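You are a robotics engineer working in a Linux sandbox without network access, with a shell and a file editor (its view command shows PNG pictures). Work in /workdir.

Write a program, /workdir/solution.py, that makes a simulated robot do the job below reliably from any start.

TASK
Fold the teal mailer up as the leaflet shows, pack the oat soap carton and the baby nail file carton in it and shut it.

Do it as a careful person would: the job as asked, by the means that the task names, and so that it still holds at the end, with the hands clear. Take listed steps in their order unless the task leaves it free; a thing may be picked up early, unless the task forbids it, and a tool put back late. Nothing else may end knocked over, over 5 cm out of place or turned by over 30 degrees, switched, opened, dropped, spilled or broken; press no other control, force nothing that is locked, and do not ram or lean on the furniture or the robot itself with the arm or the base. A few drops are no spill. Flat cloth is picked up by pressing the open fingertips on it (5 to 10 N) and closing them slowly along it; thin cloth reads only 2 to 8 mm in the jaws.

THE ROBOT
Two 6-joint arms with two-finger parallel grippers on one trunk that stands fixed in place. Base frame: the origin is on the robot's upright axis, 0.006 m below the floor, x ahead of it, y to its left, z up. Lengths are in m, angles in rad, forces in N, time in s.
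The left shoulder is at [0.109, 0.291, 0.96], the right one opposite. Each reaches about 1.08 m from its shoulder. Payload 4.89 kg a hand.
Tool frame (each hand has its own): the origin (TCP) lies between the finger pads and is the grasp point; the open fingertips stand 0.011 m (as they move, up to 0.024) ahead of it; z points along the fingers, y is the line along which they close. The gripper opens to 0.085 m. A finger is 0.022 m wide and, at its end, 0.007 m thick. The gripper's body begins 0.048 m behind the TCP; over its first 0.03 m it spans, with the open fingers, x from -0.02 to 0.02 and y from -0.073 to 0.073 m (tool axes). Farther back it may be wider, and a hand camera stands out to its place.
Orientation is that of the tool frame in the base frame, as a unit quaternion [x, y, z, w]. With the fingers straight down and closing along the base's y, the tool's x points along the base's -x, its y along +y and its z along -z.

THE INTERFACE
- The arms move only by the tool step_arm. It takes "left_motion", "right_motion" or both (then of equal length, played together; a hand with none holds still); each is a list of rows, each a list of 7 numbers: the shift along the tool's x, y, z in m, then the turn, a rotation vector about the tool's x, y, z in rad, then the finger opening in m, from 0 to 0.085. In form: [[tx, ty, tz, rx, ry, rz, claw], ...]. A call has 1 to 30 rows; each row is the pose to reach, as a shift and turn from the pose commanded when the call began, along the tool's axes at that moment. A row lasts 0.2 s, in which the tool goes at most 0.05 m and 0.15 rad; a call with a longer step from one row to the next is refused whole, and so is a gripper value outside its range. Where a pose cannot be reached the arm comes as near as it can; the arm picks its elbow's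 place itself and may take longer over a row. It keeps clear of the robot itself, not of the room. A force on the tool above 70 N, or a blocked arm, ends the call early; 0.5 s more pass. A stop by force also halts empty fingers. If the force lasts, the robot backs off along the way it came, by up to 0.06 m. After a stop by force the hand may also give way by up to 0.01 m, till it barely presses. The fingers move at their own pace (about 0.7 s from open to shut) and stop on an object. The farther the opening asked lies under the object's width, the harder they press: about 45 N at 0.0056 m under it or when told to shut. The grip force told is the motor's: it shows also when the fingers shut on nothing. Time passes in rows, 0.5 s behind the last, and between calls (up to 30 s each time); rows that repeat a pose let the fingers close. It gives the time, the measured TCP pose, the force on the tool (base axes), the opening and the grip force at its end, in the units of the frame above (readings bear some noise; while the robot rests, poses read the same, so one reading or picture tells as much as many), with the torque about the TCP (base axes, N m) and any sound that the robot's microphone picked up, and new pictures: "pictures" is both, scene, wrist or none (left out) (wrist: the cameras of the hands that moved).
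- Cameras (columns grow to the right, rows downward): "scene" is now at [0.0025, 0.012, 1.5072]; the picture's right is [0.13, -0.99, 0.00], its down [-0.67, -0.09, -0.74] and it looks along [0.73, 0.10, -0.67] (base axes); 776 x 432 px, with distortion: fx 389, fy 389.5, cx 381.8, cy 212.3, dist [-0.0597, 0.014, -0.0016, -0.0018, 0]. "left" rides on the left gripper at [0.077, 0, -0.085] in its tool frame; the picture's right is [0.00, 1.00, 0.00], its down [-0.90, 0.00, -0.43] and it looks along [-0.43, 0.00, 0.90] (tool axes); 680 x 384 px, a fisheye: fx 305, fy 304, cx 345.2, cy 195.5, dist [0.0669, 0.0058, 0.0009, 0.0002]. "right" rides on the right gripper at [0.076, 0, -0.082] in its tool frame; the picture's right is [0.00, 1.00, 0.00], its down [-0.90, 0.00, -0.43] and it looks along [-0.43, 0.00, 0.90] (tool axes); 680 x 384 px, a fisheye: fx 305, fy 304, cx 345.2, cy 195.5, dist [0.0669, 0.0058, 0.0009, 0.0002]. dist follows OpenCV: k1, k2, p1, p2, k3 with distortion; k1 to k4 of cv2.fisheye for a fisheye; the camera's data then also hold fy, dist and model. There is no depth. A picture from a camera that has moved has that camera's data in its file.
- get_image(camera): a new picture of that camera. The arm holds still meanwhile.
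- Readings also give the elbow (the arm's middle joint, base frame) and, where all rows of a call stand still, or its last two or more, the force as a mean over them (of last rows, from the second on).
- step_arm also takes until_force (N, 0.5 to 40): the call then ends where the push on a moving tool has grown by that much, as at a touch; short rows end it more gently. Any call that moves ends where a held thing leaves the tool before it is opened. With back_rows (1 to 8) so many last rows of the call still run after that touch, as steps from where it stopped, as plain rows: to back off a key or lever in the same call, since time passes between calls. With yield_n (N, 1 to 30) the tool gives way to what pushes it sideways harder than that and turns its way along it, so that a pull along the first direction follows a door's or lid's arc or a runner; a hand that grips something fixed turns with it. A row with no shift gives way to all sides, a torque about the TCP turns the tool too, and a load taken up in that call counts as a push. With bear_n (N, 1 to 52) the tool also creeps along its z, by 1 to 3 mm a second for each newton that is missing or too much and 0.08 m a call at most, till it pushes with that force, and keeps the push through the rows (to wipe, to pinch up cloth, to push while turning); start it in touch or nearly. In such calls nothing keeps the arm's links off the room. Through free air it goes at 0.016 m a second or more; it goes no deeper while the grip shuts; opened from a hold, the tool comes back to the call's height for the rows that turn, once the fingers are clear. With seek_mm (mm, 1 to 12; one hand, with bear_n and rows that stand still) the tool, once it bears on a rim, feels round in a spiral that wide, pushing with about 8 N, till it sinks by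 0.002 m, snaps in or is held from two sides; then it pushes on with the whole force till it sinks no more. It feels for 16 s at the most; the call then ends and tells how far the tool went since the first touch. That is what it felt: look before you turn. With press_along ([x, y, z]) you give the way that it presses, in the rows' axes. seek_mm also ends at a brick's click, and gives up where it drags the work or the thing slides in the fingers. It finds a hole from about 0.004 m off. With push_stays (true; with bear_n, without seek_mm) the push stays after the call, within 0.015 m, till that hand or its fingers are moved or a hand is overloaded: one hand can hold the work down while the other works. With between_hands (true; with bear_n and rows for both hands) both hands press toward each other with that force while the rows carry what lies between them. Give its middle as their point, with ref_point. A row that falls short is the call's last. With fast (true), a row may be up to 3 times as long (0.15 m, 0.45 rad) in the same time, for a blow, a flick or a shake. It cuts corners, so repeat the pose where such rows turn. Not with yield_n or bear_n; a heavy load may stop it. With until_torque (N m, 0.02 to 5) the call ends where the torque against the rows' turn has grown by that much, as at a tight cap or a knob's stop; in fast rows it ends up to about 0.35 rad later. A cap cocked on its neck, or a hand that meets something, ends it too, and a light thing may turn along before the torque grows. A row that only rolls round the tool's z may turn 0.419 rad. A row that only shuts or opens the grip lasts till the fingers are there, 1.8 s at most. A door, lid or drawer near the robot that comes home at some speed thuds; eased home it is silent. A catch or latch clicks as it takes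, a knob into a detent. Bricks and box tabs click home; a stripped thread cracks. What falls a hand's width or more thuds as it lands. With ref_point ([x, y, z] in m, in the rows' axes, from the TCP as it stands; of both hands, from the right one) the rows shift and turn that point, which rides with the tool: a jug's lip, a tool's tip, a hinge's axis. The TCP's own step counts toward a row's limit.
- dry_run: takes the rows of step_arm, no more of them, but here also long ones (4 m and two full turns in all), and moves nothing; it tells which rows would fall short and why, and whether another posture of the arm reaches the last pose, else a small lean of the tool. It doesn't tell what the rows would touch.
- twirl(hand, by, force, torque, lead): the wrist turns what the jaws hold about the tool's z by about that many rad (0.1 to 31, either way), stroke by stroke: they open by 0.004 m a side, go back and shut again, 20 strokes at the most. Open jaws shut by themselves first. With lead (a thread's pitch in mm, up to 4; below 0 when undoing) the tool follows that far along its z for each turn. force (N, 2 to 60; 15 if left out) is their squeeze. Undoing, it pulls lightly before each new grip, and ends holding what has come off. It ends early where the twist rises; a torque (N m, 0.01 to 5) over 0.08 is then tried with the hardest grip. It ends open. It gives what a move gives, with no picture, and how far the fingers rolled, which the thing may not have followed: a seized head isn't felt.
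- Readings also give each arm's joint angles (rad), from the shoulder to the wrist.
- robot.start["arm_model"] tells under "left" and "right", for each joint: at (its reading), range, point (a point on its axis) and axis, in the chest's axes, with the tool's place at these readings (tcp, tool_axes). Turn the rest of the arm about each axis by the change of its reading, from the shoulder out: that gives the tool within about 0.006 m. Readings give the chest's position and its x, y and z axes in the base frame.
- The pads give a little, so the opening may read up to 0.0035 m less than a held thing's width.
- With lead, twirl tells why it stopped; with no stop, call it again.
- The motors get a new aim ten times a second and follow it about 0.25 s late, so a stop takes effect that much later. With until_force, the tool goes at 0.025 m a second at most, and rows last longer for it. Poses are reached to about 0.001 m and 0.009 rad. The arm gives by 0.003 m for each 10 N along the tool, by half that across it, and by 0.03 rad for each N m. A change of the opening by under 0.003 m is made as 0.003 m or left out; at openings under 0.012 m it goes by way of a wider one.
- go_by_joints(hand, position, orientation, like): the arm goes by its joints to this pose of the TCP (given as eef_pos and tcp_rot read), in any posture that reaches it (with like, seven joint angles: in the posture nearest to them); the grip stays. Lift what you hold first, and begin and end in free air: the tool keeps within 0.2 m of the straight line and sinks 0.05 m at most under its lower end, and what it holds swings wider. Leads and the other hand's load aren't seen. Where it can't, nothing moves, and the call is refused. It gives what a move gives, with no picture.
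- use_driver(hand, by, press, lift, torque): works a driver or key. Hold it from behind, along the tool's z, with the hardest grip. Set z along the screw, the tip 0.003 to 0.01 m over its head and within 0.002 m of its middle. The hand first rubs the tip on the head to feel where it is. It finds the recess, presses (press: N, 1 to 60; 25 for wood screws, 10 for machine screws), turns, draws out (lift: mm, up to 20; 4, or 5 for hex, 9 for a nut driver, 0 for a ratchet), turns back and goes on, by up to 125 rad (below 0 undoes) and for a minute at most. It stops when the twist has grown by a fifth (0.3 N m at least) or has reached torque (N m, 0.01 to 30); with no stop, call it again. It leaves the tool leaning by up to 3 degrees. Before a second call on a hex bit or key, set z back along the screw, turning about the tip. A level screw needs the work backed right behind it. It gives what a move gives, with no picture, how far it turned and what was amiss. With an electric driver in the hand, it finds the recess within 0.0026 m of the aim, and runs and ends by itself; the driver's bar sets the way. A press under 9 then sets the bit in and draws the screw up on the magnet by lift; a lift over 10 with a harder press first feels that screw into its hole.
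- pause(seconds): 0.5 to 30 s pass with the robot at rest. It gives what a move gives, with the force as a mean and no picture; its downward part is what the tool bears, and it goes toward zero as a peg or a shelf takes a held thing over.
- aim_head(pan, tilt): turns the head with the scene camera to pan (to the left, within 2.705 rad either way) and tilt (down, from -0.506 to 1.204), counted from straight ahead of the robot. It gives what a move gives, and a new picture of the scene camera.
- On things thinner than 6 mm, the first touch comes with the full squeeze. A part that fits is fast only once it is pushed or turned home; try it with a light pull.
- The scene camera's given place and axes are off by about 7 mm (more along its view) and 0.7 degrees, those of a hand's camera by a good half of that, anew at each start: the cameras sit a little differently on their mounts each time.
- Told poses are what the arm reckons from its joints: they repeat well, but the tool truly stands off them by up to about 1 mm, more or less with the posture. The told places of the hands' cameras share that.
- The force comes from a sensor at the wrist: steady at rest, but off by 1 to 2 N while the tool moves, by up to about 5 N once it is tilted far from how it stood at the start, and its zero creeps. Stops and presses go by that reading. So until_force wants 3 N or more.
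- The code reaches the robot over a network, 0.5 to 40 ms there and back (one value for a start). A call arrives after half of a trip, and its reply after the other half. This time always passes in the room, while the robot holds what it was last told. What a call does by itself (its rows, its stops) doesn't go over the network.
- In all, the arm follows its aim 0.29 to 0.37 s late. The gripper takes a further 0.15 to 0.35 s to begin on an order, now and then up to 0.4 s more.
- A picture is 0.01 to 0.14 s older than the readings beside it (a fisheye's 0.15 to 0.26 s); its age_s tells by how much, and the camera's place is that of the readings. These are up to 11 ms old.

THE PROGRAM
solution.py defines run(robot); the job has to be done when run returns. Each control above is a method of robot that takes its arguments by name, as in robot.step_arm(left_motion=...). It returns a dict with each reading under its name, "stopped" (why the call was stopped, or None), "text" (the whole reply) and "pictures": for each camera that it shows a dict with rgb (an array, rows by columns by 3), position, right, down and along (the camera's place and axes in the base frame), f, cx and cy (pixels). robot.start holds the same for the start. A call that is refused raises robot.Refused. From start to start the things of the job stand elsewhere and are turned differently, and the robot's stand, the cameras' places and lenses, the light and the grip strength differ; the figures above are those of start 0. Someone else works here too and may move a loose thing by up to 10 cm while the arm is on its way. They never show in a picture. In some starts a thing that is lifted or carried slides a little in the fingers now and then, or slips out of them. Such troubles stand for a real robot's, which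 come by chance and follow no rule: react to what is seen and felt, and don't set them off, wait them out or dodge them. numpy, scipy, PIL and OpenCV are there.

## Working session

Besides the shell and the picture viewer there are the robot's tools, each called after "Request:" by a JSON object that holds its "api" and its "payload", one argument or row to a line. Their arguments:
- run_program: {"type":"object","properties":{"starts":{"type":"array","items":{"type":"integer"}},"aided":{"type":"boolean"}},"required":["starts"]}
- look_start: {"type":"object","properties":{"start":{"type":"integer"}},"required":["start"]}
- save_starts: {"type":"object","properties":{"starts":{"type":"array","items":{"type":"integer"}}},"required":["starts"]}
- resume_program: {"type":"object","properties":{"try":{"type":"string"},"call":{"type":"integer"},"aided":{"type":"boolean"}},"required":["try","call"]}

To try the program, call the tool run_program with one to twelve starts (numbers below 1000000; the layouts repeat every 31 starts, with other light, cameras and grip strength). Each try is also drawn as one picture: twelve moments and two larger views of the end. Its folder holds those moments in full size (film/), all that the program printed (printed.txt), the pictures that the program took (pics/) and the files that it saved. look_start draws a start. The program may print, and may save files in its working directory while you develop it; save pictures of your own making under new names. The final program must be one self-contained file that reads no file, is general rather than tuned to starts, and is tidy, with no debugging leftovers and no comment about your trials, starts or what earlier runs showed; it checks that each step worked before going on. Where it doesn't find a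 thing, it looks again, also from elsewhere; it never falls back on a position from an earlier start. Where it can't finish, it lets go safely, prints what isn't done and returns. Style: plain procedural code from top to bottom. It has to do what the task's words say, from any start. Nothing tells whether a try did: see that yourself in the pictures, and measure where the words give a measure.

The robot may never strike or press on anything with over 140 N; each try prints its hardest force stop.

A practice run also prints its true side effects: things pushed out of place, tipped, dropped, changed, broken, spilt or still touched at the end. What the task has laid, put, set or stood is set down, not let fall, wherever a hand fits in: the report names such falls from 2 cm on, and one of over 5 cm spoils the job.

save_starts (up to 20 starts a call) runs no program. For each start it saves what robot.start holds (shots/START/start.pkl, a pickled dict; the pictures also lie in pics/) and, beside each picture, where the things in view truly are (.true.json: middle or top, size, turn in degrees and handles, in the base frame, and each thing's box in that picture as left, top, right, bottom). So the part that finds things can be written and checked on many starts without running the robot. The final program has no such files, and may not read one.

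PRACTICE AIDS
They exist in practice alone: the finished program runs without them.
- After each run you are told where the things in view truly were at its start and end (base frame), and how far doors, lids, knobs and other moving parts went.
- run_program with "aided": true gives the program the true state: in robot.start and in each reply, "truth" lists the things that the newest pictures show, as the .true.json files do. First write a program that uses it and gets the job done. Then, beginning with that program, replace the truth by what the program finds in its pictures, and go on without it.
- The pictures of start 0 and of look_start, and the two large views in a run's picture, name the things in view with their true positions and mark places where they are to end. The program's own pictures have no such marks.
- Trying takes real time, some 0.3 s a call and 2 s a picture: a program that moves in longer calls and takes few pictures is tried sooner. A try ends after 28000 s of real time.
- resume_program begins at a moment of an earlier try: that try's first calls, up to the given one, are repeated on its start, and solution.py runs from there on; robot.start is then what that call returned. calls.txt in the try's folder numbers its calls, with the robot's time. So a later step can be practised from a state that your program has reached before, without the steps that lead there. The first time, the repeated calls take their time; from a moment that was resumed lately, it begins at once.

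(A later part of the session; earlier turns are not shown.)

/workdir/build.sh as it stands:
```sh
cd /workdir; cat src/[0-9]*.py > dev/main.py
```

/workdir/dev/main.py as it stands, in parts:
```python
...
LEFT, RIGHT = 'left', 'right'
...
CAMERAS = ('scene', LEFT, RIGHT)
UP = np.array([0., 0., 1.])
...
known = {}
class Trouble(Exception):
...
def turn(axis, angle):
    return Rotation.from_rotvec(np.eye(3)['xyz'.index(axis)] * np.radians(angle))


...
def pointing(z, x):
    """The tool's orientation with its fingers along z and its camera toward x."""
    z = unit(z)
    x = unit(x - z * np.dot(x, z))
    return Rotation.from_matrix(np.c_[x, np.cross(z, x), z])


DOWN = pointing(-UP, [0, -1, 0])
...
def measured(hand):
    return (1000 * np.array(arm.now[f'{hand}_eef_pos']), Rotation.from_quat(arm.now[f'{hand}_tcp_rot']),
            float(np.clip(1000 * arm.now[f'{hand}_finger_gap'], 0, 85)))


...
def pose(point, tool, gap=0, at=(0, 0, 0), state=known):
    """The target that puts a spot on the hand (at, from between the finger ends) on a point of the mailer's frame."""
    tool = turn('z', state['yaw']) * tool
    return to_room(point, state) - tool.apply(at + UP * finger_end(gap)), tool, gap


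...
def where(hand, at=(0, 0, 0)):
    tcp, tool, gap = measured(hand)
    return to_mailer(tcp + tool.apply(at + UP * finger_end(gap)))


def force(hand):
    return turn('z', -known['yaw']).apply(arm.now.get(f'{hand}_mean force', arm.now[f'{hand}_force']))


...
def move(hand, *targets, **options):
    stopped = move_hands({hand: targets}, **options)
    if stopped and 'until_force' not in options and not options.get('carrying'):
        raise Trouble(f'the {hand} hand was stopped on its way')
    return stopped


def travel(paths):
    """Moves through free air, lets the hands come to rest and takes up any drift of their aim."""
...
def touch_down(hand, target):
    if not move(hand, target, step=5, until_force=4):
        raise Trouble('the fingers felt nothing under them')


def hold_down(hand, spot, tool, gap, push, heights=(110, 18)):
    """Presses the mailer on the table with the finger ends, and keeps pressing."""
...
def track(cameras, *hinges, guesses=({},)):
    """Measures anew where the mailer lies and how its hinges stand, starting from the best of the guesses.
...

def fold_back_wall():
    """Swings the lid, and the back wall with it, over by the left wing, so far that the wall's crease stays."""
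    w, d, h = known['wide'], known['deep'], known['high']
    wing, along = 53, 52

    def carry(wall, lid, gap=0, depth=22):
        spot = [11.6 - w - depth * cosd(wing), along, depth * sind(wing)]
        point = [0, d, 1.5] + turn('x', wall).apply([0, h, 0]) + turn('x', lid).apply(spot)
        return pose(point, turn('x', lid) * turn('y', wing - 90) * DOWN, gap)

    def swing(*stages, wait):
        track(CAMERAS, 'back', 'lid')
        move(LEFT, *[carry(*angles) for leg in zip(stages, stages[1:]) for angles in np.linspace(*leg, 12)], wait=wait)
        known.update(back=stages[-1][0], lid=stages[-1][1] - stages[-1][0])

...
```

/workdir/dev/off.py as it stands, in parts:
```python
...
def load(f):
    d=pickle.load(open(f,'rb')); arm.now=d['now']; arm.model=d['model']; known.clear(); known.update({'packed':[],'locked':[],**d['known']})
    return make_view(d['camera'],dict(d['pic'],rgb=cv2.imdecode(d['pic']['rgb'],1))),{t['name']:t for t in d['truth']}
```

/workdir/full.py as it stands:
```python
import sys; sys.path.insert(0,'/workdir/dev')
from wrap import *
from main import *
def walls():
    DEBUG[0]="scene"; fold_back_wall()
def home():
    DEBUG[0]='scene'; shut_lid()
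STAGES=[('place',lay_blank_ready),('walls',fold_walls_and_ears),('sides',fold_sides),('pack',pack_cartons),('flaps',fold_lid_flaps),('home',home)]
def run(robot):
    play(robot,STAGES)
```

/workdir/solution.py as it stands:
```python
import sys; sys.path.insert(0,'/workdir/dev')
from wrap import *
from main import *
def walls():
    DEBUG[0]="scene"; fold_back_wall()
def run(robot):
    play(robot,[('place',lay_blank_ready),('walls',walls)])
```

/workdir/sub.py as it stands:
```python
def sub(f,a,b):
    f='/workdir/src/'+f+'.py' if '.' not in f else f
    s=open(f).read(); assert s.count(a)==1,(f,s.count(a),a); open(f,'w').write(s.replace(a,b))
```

Request:
{"api": "run_program", "payload": {
  "starts": [137,54,122,120],
  "aided": true
}}

```text
start 137: the program ran to its end; ended at 118 s after 74 calls; force stops 0; side effects: none; picture: runs/072_start137/film.png
truly, at the start (base frame, m): teal mailer middle [0.708, 0.298, 0.749], turned -90.0 degrees; oat soap carton middle [0.974, 0.016, 0.761], turned 156.0 degrees; teal mailer inside top [0.712, 0.298, 0.75], turned -90.0 degrees; baby nail file carton middle [0.891, 0.053, 0.76], turned 156.0 degrees; teal mailer left front ear middle [0.622, 0.413, 0.749], turned to -0.0 degrees (shut 90.0, open 0.0); teal mailer left outer wall middle [0.709, 0.423, 0.749], turned to 0.0 degrees (shut 90.0, open 0.0); teal mailer left wall top middle [0.709, 0.457, 0.749], turned to -0.0 degrees (shut 90.0, open 0.0); teal mailer left inner wall middle [0.709, 0.492, 0.749], turned to -0.0 degrees (shut 90.0, open 0.0); teal mailer front wall middle [0.621, 0.298, 0.749], turned to -0.0 degrees (shut 90.0, open 0.0); teal mailer left back ear middle [0.795, 0.412, 0.749], turned to 0.0 degrees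 (shut 90.0, open 0.0); teal mailer back wall middle [0.796, 0.297, 0.749], turned to -0.0 degrees (shut 90.0, open 0.0); teal mailer right front ear middle [0.621, 0.183, 0.749], turned to -0.0 degrees (shut 90.0, open 0.0); teal mailer left lid wing middle [0.883, 0.402, 0.749], turned to 0.0 degrees (shut 90.0, open 0.0); teal mailer right outer wall middle [0.708, 0.173, 0.749], turned to 0.0 degrees (shut 90.0, open 0.0); teal mailer lid middle [0.883, 0.297, 0.749], turned to -0.0 degrees (shut 90.0, open 0.0); teal mailer right back ear middle [0.794, 0.182, 0.749], turned to 0.0 degrees (shut 90.0, open 0.0)
truly, at the end (base frame, m): teal mailer middle [0.671, 0.27, 0.749], turned -75.0 degrees; oat soap carton middle [0.974, 0.016, 0.761], turned 156.0 degrees; teal mailer inside top [0.675, 0.272, 0.75], turned -75.0 degrees; baby nail file carton middle [0.891, 0.053, 0.76], turned 156.0 degrees; teal mailer left inner wall middle [0.62, 0.458, 0.749], turned to 0.0 degrees (shut 90.0, open 0.0); teal mailer left wall top middle [0.629, 0.425, 0.749], turned to 0.0 degrees (shut 90.0, open 0.0); teal mailer right inner wall middle [0.723, 0.083, 0.749], turned to -0.0 degrees (shut 90.0, open 0.0); teal mailer right front ear middle [0.618, 0.137, 0.749], turned to 0.0 degrees (shut 90.0, open 0.0); teal mailer left front ear middle [0.557, 0.358, 0.749], turned to 0.0 degrees (shut 90.0, open 0.0); teal mailer right wall top middle [0.714, 0.116, 0.749], turned to 0.0 degrees (shut 90.0, open 0.0); teal mailer left outer wall middle [0.638, 0.391, 0.749], turned to 0.1 degrees (shut 90.0, open 0.0); teal mailer right outer wall middle [0.704, 0.15, 0.749], turned to 0.0 degrees (shut 90.0, open 0.0); teal mailer left back ear middle [0.707, 0.399, 0.776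], turned to 0.0 degrees (shut 90.0, open 0.0); teal mailer left lid wing middle [0.759, 0.401, 0.849], turned to 28.7 degrees (shut 90.0, open 0.0); teal mailer right back ear middle [0.768, 0.178, 0.776], turned to 0.3 degrees (shut 90.0, open 0.0); teal mailer right lid wing middle [0.82, 0.202, 0.84], turned to 0.3 degrees (shut 90.0, open 0.0)
truly, parts that move: teal mailer left front ear turns from 90 (shut) to 0 (open) degrees: -0 at the start, -0 to -0 on the way, 0 at the end; teal mailer left outer wall turns from 90 (shut) to 0 (open) degrees: 0 at the start, 0 to 0.5 on the way, 0.1 at the end; teal mailer left wall top turns from 90 (shut) to 0 (open) degrees: -0 at the start, -0 to -0 on the way, 0 at the end; teal mailer left inner wall turns from 90 (shut) to 0 (open) degrees: -0 at the start, -0 to -0 on the way, 0 at the end; teal mailer front wall turns from 90 (shut) to 0 (open) degrees: -0 at the start, -0 to 1.3 on the way, 0 at the end; teal mailer left back ear turns from 90 (shut) to 0 (open) degrees: 0 at the start, 0 to 0 on the way, 0 at the end; teal mailer back wall turns from 90 (shut) to 0 (open) degrees: -0 at the start, -0 to 129.2 on the way, 66.7 at the end; teal mailer right front ear turns from 90 (shut) to 0 (open) degrees: -0 at the start, -0 to -0 on the way, 0 at the end

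start 54: the program ran to its end; ended at 120 s after 74 calls; force stops 0; side effects: none; picture: runs/072_start54/film.png
truly, at the start (base frame, m): teal mailer middle [0.719, 0.112, 0.741], turned -72.0 degrees; oat soap carton middle [0.893, -0.252, 0.754], turned -103.0 degrees; teal mailer inside top [0.723, 0.113, 0.742], turned -72.0 degrees; baby nail file carton middle [0.873, -0.342, 0.752], turned -103.0 degrees; teal mailer left inner wall middle [0.661, 0.297, 0.741], turned to -0.0 degrees (shut 90.0, open 0.0); teal mailer left wall top middle [0.671, 0.265, 0.741], turned to -0.0 degrees (shut 90.0, open 0.0); teal mailer left outer wall middle [0.682, 0.231, 0.741], turned to 0.0 degrees (shut 90.0, open 0.0); teal mailer left back ear middle [0.767, 0.248, 0.741], turned to 0.0 degrees (shut 90.0, open 0.0); teal mailer left lid wing middle [0.854, 0.265, 0.741], turned to 0.0 degrees (shut 90.0, open 0.0); teal mailer left front ear middle [0.602, 0.196, 0.741], turned to -0.0 degrees (shut 90.0, open 0.0); teal mailer back wall middle [0.803, 0.139, 0.741], turned to -0.0 degrees (shut 90.0, open 0.0); teal mailer lid middle [0.886, 0.165, 0.741], turned to -0.0 degrees (shut 90.0, open 0.0); gift tray middle [0.883, -0.297, 0.744], turned -103.0 degrees; teal mailer front wall middle [0.636, 0.086, 0.741], turned to -0.0 degrees (shut 90.0, open 0.0); teal mailer right inner wall middle [0.778, -0.073, 0.741], turned to -0.0 degrees (shut 90.0, open 0.0); teal mailer tuck flap middle [0.965, 0.19, 0.741], turned to -0.0 degrees (shut 90.0, open 0.0)
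truly, at the end (base frame, m): teal mailer middle [0.693, 0.131, 0.741], turned -80.0 degrees; oat soap carton middle [0.893, -0.252, 0.754], turned -103.0 degrees; teal mailer inside top [0.697, 0.132, 0.742], turned -80.0 degrees; baby nail file carton middle [0.873, -0.342, 0.752], turned -103.0 degrees; teal mailer left inner wall middle [0.658, 0.322, 0.741], turned to -0.0 degrees (shut 90.0, open 0.0); teal mailer left wall top middle [0.664, 0.288, 0.741], turned to -0.0 degrees (shut 90.0, open 0.0); teal mailer right inner wall middle [0.727, -0.06, 0.741], turned to -0.0 degrees (shut 90.0, open 0.0); teal mailer right front ear middle [0.628, 0.002, 0.741], turned to 0.1 degrees (shut 90.0, open 0.0); teal mailer right wall top middle [0.721, -0.026, 0.741], turned to 0.0 degrees (shut 90.0, open 0.0); teal mailer left front ear middle [0.587, 0.229, 0.741], turned to 0.0 degrees (shut 90.0, open 0.0); teal mailer left outer wall middle [0.671, 0.254, 0.741], turned to 0.0 degrees (shut 90.0, open 0.0); teal mailer right outer wall middle [0.715, 0.008, 0.741], turned to 0.1 degrees (shut 90.0, open 0.0); teal mailer left back ear middle [0.742, 0.257, 0.767], turned to 0.0 degrees (shut 90.0, open 0.0); teal mailer left lid wing middle [0.798, 0.254, 0.836], turned to 29.1 degrees (shut 90.0, open 0.0); teal mailer right back ear middle [0.783, 0.03, 0.767], turned to 0.2 degrees (shut 90.0, open 0.0); teal mailer right lid wing middle [0.841, 0.051, 0.827], turned to 0.3 degrees (shut 90.0, open 0.0)
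truly, parts that move: teal mailer left inner wall turns from 90 (shut) to 0 (open) degrees: -0 at the start, -0 to -0 on the way, -0 at the end; teal mailer left wall top turns from 90 (shut) to 0 (open) degrees: -0 at the start, -0 to -0 on the way, -0 at the end; teal mailer left outer wall turns from 90 (shut) to 0 (open) degrees: 0 at the start, 0 to 0.2 on the way, 0 at the end; teal mailer left back ear turns from 90 (shut) to 0 (open) degrees: 0 at the start, 0 to 0 on the way, 0 at the end; teal mailer left lid wing turns from 90 (shut) to 0 (open) degrees: 0 at the start, 0 to 53.1 on the way, 29.1 at the end; teal mailer left front ear turns from 90 (shut) to 0 (open) degrees: -0 at the start, -0 to -0 on the way, 0 at the end; teal mailer back wall turns from 90 (shut) to 0 (open) degrees: -0 at the start, -0 to 125.7 on the way, 62.5 at the end; teal mailer lid turns from 90 (shut) to 0 (open) degrees: -0 at the start, -61.4 to 0.5 on the way, -28.9 at the end

start 122: the program ran to its end; ended at 120 s after 74 calls; force stops 0; side effects: none; picture: runs/072_start122/film.png
truly, at the start (base frame, m): teal mailer middle [0.656, 0.2, 0.746], turned -66.0 degrees; oat soap carton middle [0.791, -0.163, 0.759], turned -43.0 degrees; teal mailer inside top [0.659, 0.201, 0.748], turned -66.0 degrees; baby nail file carton middle [0.857, -0.225, 0.758], turned -43.0 degrees; teal mailer left inner wall middle [0.576, 0.377, 0.746], turned to -0.0 degrees (shut 90.0, open 0.0); teal mailer left wall top middle [0.59, 0.345, 0.746], turned to -0.0 degrees (shut 90.0, open 0.0); teal mailer left back ear middle [0.688, 0.34, 0.746], turned to 0.0 degrees (shut 90.0, open 0.0); teal mailer left outer wall middle [0.604, 0.314, 0.746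], turned to 0.0 degrees (shut 90.0, open 0.0); teal mailer left lid wing middle [0.772, 0.367, 0.746], turned to 0.0 degrees (shut 90.0, open 0.0); teal mailer left front ear middle [0.53, 0.269, 0.746], turned to -0.0 degrees (shut 90.0, open 0.0); teal mailer back wall middle [0.736, 0.236, 0.746], turned to -0.0 degrees (shut 90.0, open 0.0); teal mailer lid middle [0.815, 0.271, 0.746], turned to -0.0 degrees (shut 90.0, open 0.0); teal mailer front wall middle [0.576, 0.164, 0.746], turned to -0.0 degrees (shut 90.0, open 0.0); teal mailer right front ear middle [0.624, 0.059, 0.746], turned to -0.0 degrees (shut 90.0, open 0.0); teal mailer tuck flap middle [0.89, 0.305, 0.746], turned to -0.0 degrees (shut 90.0, open 0.0); teal mailer right inner wall middle [0.735, 0.023, 0.746], turned to -0.0 degrees (shut 90.0, open 0.0)
truly, at the end (base frame, m): teal mailer middle [0.631, 0.199, 0.746], turned -77.0 degrees; oat soap carton middle [0.791, -0.163, 0.759], turned -43.0 degrees; teal mailer inside top [0.635, 0.2, 0.748], turned -77.0 degrees; baby nail file carton middle [0.857, -0.225, 0.758], turned -43.0 degrees; teal mailer left inner wall middle [0.585, 0.388, 0.747], turned to -0.0 degrees (shut 90.0, open 0.0); teal mailer left wall top middle [0.593, 0.355, 0.747], turned to -0.0 degrees (shut 90.0, open 0.0); teal mailer right front ear middle [0.573, 0.067, 0.747], turned to 0.1 degrees (shut 90.0, open 0.0); teal mailer right inner wall middle [0.676, 0.01, 0.747], turned to 0.0 degrees (shut 90.0, open 0.0); teal mailer left front ear middle [0.52, 0.291, 0.747], turned to 0.2 degrees (shut 90.0, open 0.0); teal mailer left outer wall middle [0.602, 0.321, 0.747], turned to 0.2 degrees (shut 90.0, open 0.0); teal mailer right wall top middle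 [0.668, 0.044, 0.747], turned to 0.0 degrees (shut 90.0, open 0.0); teal mailer right outer wall middle [0.66, 0.078, 0.747], turned to 0.1 degrees (shut 90.0, open 0.0); teal mailer left back ear middle [0.671, 0.327, 0.774], turned to 0.0 degrees (shut 90.0, open 0.0); teal mailer left lid wing middle [0.726, 0.327, 0.844], turned to 28.8 degrees (shut 90.0, open 0.0); teal mailer right back ear middle [0.725, 0.104, 0.774], turned to 0.2 degrees (shut 90.0, open 0.0); teal mailer right lid wing middle [0.78, 0.127, 0.835], turned to 0.3 degrees (shut 90.0, open 0.0)
truly, parts that move: teal mailer left inner wall turns from 90 (shut) to 0 (open) degrees: -0 at the start, -0 to -0 on the way, -0 at the end; teal mailer left wall top turns from 90 (shut) to 0 (open) degrees: -0 at the start, -0 to -0 on the way, -0 at the end; teal mailer left back ear turns from 90 (shut) to 0 (open) degrees: 0 at the start, 0 to 0 on the way, 0 at the end; teal mailer left outer wall turns from 90 (shut) to 0 (open) degrees: 0 at the start, 0 to 0.5 on the way, 0.2 at the end; teal mailer left lid wing turns from 90 (shut) to 0 (open) degrees: 0 at the start, 0 to 53 on the way, 28.8 at the end; teal mailer left front ear turns from 90 (shut) to 0 (open) degrees: -0 at the start, -0 to 0.2 on the way, 0.2 at the end; teal mailer back wall turns from 90 (shut) to 0 (open) degrees: -0 at the start, -0 to 128.4 on the way, 64.8 at the end; teal mailer lid turns from 90 (shut) to 0 (open) degrees: -0 at the start, -62.1 to -0 on the way, -29.8 at the end

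start 120: the program ran to its end; ended at 121 s after 75 calls; force stops 0; side effects: none; picture: runs/072_start120/film.png
truly, at the start (base frame, m): teal mailer middle [0.792, 0.249, 0.749], turned -49.0 degrees; oat soap carton middle [1.019, -0.081, 0.763], turned 109.0 degrees; teal mailer inside top [0.795, 0.251, 0.751], turned -49.0 degrees; baby nail file carton middle [0.989, 0.006, 0.761], turned 109.0 degrees; teal mailer left inner wall middle [0.664, 0.395, 0.749], turned to -0.0 degrees (shut 90.0, open 0.0); teal mailer left wall top middle [0.687, 0.369, 0.749], turned to -0.0 degrees (shut 90.0, open 0.0); teal mailer left outer wall middle [0.71, 0.343, 0.749], turned to 0.0 degrees (shut 90.0, open 0.0); teal mailer left back ear middle [0.781, 0.392, 0.749], turned to 0.0 degrees (shut 90.0, open 0.0); teal mailer left front ear middle [0.651, 0.278, 0.749], turned to -0.0 degrees (shut 90.0, open 0.0); teal mailer left lid wing middle [0.854, 0.443, 0.749], turned to 0.0 degrees (shut 90.0, open 0.0); teal mailer back wall middle [0.858, 0.307, 0.749], turned to -0.0 degrees (shut 90.0, open 0.0); teal mailer front wall middle [0.726, 0.191, 0.749], turned to -0.0 degrees (shut 90.0, open 0.0); teal mailer lid middle [0.923, 0.364, 0.749], turned to -0.0 degrees (shut 90.0, open 0.0)
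truly, at the end (base frame, m): teal mailer middle [0.753, 0.17, 0.749], turned -76.0 degrees; oat soap carton middle [1.019, -0.081, 0.763], turned 109.0 degrees; teal mailer inside top [0.756, 0.171, 0.751], turned -76.0 degrees; baby nail file carton middle [0.989, 0.006, 0.761], turned 109.0 degrees; teal mailer left inner wall middle [0.707, 0.359, 0.749], turned to 0.0 degrees (shut 90.0, open 0.0); teal mailer right inner wall middle [0.798, -0.019, 0.749], turned to 0.0 degrees (shut 90.0, open 0.0); teal mailer left wall top middle [0.715, 0.326, 0.749], turned to 0.0 degrees (shut 90.0, open 0.0); teal mailer left front ear middle [0.641, 0.262, 0.749], turned to 0.0 degrees (shut 90.0, open 0.0); teal mailer right front ear middle [0.695, 0.038, 0.749], turned to 0.3 degrees (shut 90.0, open 0.0); teal mailer right wall top middle [0.79, 0.015, 0.749], turned to -0.0 degrees (shut 90.0, open 0.0); teal mailer left outer wall middle [0.723, 0.292, 0.749], turned to 0.0 degrees (shut 90.0, open 0.0); teal mailer right outer wall middle [0.782, 0.049, 0.749], turned to 0.0 degrees (shut 90.0, open 0.0); teal mailer left back ear middle [0.791, 0.298, 0.778], turned to -0.0 degrees (shut 90.0, open 0.0); teal mailer right back ear middle [0.844, 0.074, 0.778], turned to -0.0 degrees (shut 90.0, open 0.0); teal mailer left lid wing middle [0.841, 0.297, 0.85], turned to 26.8 degrees (shut 90.0, open 0.0); teal mailer right lid wing middle [0.896, 0.096, 0.842], turned to 0.3 degrees (shut 90.0, open 0.0)
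truly, parts that move: teal mailer left inner wall turns from 90 (shut) to 0 (open) degrees: -0 at the start, -0 to -0 on the way, 0 at the end; teal mailer left wall top turns from 90 (shut) to 0 (open) degrees: -0 at the start, -0 to -0 on the way, 0 at the end; teal mailer left outer wall turns from 90 (shut) to 0 (open) degrees: 0 at the start, 0 to 0 on the way, 0 at the end; teal mailer left back ear turns from 90 (shut) to 0 (open) degrees: 0 at the start, 0 to 0.1 on the way, -0 at the end; teal mailer left front ear turns from 90 (shut) to 0 (open) degrees: -0 at the start, -0 to -0 on the way, 0 at the end; teal mailer left lid wing turns from 90 (shut) to 0 (open) degrees: 0 at the start, 0 to 52.5 on the way, 26.8 at the end; teal mailer back wall turns from 90 (shut) to 0 (open) degrees: -0 at the start, -0 to 134.1 on the way, 70 at the end; teal mailer front wall turns from 90 (shut) to 0 (open) degrees: -0 at the start, -0 to -0 on the way, 0 at the end
```

```bash
cd /workdir; for r in 137 54 122; do echo "# $r"; sed -n '/fold_back_wall.*lw=5/,$p' runs/072_start$r/log.txt | grep -vE ' see |lift_off|withdraw|END' | sed 's/fold_back_wall/fbw/; s/ l\[[^]]*\]//' | cut -c1-130; done
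```

```text
# 137
50 fbw:884 F[3.7 3.4 -0.5] g3.3/18.0 M[-0.6 -0.6 2. 1. 0. ] lw=52 back=2
53 TRACK 0.03 M[-0.3 -2.2 2. 0.4 0. ]
56 TRACK 0.03 M[-0.1 -1.9 2. 0.4 0. ]
57 swing:870 F[-2.2 5.6 3.3] g3.3/18.2 M[-1.8 -6.8 2. 2.4 0. ] back=75
60 TRACK 0.05 M[0.5 -2.2 2. -0.4 0. ]
61 swing:870 F[-3.3 7.3 -0.8] g5.6/20.8 M[0.1 -4.1 2. 1.6 0. ] back=53 lid=-43
64 TRACK 0.05 M[-0.2 -2.7 2. -0.5 0. ]
65 swing:870 F[1.3 1.4 9.8] g3.3/17.6 M[-1.6 -4.5 2. 3.5 0. ] lw=49 back=129 lid=-64
66 swing:870 F[1.3 1.7 8. ] g3.3/18.3 
67 fbw:897 F[-3.1 -0.1 -4.4] g3.0/18.4 M[-0.6 -4.7 2. 2.5 0. ] back=76 lid=-26
68 fbw:901 F[-0.2 0.2 0. ] g84.7/0.0 back=67 lid=-30
74 TRACK 0.02 M[0.6 -0.6 2. -0.4 0. ]
# 54
50 fbw:884 F[2.5 2. 1.2] g3.2/23.7 M[-1.6 0.7 1.6 0.1 0. ] lw=53 back=2
53 TRACK 0.02 M[-0.6 -0.5 1.6 -0.7 0. ]
56 TRACK 0.02 M[-0.3 -0.5 1.6 -0.7 0. ]
57 swing:870 F[1.1 6. -0.7] g3.2/23.7 M[-2.3 -0.3 1.6 1.3 0. ] back=82 lid=-6
60 TRACK 0.02 M[-1.3 -0.5 1.6 -0.4 0. ]
61 swing:870 F[0.1 3.4 -3.2] g4.0/25.2 M[-2.4 -1.3 1.6 0.6 0. ] back=60 lid=-56
64 TRACK 0.02 M[-1. 0.1 1.6 -0.4 0. ]
65 swing:870 F[1.8 -2. 11.9] g3.2/23.6 M[0. -8.1 1.6 2.6 0. ] lw=49 back=126 lid=-61
66 swing:870 F[2.9 -2.3 12. ] g3.2/24.0 
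67 fbw:897 F[0.9 -3.5 -8.2] g3.2/23.8 M[1.7 -10.4 2.6 2.6 2. ] back=68 lid=-20
68 fbw:901 F[0.2 -0.3 0.8] g84.0/0.1 M[2.6 -11.5 1.6 2.6 0. ] back=63 lid=-29
74 TRACK 0.01 M[-0.3 1.2 1.6 -0.3 0. ]
# 122
50 fbw:884 F[8.2 2.6 -0.9] g3.1/32.9 M[-0.7 1.1 0.9 0.7 0. ] lw=52 back=3
53 TRACK 0.02 M[-0.6 -0. 0.9 -0.2 0. ]
56 TRACK 0.02 M[-0.3 0.1 0.9 -0.1 0. ]
57 swing:870 F[1.7 -0.6 -7.2] g3.1/32.7 M[-0.5 -3.9 0.9 3.9 0. ] lw=49 back=77 lid=-2
60 TRACK 0.05 M[-0.4 0. 1.9 -0.3 0. ] lw 58/49
61 swing:870 F[5.2 2.4 -7.8] g3.6/33.6 M[-2.4 0.3 1.9 0.7 1. ] lw=53 back=62 lid=-61
64 TRACK 0.05 M[-0.3 0.3 1.9 -0. 1. ]
65 swing:870 F[0.2 -2.5 2.4] g2.8/32.1 M[-2.4 -0.5 0.9 5. 0. ] lw=48 back=128
66 swing:870 F[0.5 -2.4 1.6] g3.1/32.1 M[-1.4 -0.6 0.9 5. 0. ]
67 fbw:897 F[-4.4 -4.7 -11.6] g3.1/32.2 M[0.9 1.1 1.9 5. 1. ] back=76 lid=-24
68 fbw:901 F[2.3 0. -0.3] g84.8/0.1 M[2.8 0.8 0.9 5. 0. ] back=65 lid=-30
74 TRACK 0.01 M[0.8 1.3 0.9 -0.4 0. ]
```

```bash
cd /workdir && cat > a.py <<'E'
from dev.off import *
for r in (122,54,137):
  print(r)
  for n in (47,53,60,64):
    v,T=load(f'runs/072_start{r}/v{n:03d}.pkl')
    if n==47: k0=dict(known)
    known.update(k0); tq=lambda h: turn('z',-known['yaw']).apply(arm.now[h+'_torque'])*1000
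    print(' ',n,'R',where(RIGHT),force(RIGHT),tq('right'),measured(RIGHT)[2],'L',force(LEFT),tq('left'))
E
python3 a.py
```

```text
122
  47 R [-25.6 -24.9   8.9] [ 2.8 -5.2 30.9] [ 160.6 -246.4 -230. ] 66.10000000000001 L [ 1.8  0.6 -0.9] [-52.6 192.2 -80. ]
  53 R [-25.7 -23.9   8.4] [ 1.6 -2.3 42.9] [ 164.5 -146.4  -70. ] 66.4 L [ 8.2  2.6 -0.9] [  31.5   38.8 -460. ]
  60 R [-25.3 -25.9 -13.3] [-1.7 -1.3 28.6] [ 260.9 -760.6 -300. ] 72.0 L [ 1.7 -0.6 -7.2] [1204.1 -436.7  280. ]
  64 R [-26.  -25.8 -12.8] [-2.  -2.  29.6] [ -68.4 -217.5  190. ] 72.8 L [ 5.   2.8 -7.8] [ 422.4  314.  -560. ]
54
  47 R [-26.3 -23.4   8.5] [ 2.  -3.6 31.1] [   8.1 -180.9   40. ] 65.3 L [0.3 0.2 0.9] [-14.   91.1  20. ]
  53 R [-27.5 -22.5   8.5] [ 0.2 -2.5 43.6] [  73.2 -105.1  310. ] 64.8 L [2.4 2.  1.2] [  36.5   97.8 -280. ]
  60 R [-28.2 -21.8   8.3] [-2.5 -0.5 43.1] [ 179.  -172.2  320. ] 64.8 L [ 1.   6.  -0.7] [ 415.    62.8 -330. ]
  64 R [-27.8 -22.1   8.1] [-1.7 -0.2 42.9] [ 177.7 -192.1  220. ] 65.60000000000001 L [-0.   3.4 -3.2] [ 484.8  208.5 -300. ]
137
  47 R [-24.8 -24.9  10.4] [ 4.3 -4.1 31.1] [-214.1 -105.2   90. ] 67.7 L [-0.5  0.1 -0.4] [-20.7 -88.2 -40. ]
  53 R [-25.  -23.2   9.9] [ 2.  -0.8 42.6] [ -93.7 -109.6   70. ] 68.4 L [ 3.7  3.4 -0.5] [ -52.1 -265.7 -330. ]
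  60 R [-23.4 -25.8 -10.8] [-0.1  3.8 25.8] [-331.6 -161.6  120. ] 85.0 L [-2.3  5.5  3.3] [  98.5  149.3 -290. ]
  64 R [-23.1 -27.2 -12.3] [ 1.2  0.2 24.5] [-312.2  -83.4  110. ] 85.0 L [-3.7  7.1 -0.8] [ 253.     9.9 -400. ]
```

```bash
cd /workdir && cat > a.py <<'E'
from sub import sub
sub('40_motion','''def hold_down(hand, spot, tool, gap, push, heights=(110, 18)):
    """Presses the mailer on the table with the finger ends, and keeps pressing."""
    travel({hand: [pose(spot + z * UP, tool, gap) for z in heights]})
    touch_down(hand, pose(spot - 8 * UP, tool, gap))
''','''def hold_down(hand, spot, tool, heights=(110, 18), push=48):
    """Presses the mailer on the table and keeps pressing. The fingers are shut, as open ones would fold under the push."""
    travel({hand: [pose(spot + z * UP, tool) for z in heights]})
    touch_down(hand, pose(spot - 8 * UP, tool))
''')
sub('60_fold',"pointing(-UP, [s, 0, 0]), 30, 38)","pointing(-UP, [s, 0, 0]))")
sub('60_fold',"hold_down(RIGHT, [45, y, 0], holder, 60, 45)","hold_down(RIGHT, [45, y, 0], holder)")
sub('60_fold',"hold_down(RIGHT, [-25, -25, 0], holder, 60, 45, (45, 18))","hold_down(RIGHT, [0, -15, 0], holder, (45, 18))")
sub('60_fold',"    # Between the two walls the hand has to stand upright, and then only shut fingers bear the push without folding.\n    hold_down(LEFT, [-45, 18, 0], DOWN, 0, 50)","    hold_down(LEFT, [-45, 18, 0], DOWN)")
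sub('80_lid',"hold_down(RIGHT, ridge, tool, 0, 50, (10,))","hold_down(RIGHT, ridge, tool, (10,))")
sub('60_fold','''        track(CAMERAS, 'back', 'lid')
        move(LEFT, *[carry(*angles) for leg in zip(stages, stages[1:]) for angles in np.linspace(*leg, 12)], wait=wait)
''','''        move(LEFT, *[carry(*angles) for leg in zip(stages, stages[1:]) for angles in np.linspace(*leg, 12)], wait=wait)
''')
sub('60_fold','''        swing((80, 60), (35, 0), (66, -4), wait=2)
        swing((66, -4), (135, 63), wait=20)
        pried_apart = measured(LEFT)[2] > 5.5
        move(LEFT, *[carry(*angles) for angles in np.linspace((135, 63), (80, 50), 12)], wait=2)
        known.update(back=80, lid=-30)
''','''        track(CAMERAS, 'back', 'lid')
        swing((80, 60), (35, 0), (66, -4), wait=2)
        track(CAMERAS, 'back', 'lid')
        swing((66, -4), (135, 63), wait=20)
        pried_apart = measured(LEFT)[2] > 5.5
        swing((135, 63), (80, 50), wait=2)
''')
E
python3 a.py && sh build.sh && sed -i 's/^STAGES=\[(.place.,lay_blank_ready),(.walls.,fold_walls_and_ears)/STAGES=[("place",lay_blank_ready),("walls",fold_walls_and_ears)/' full.py && cp full.py solution.py
```

```text
(no output)
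```

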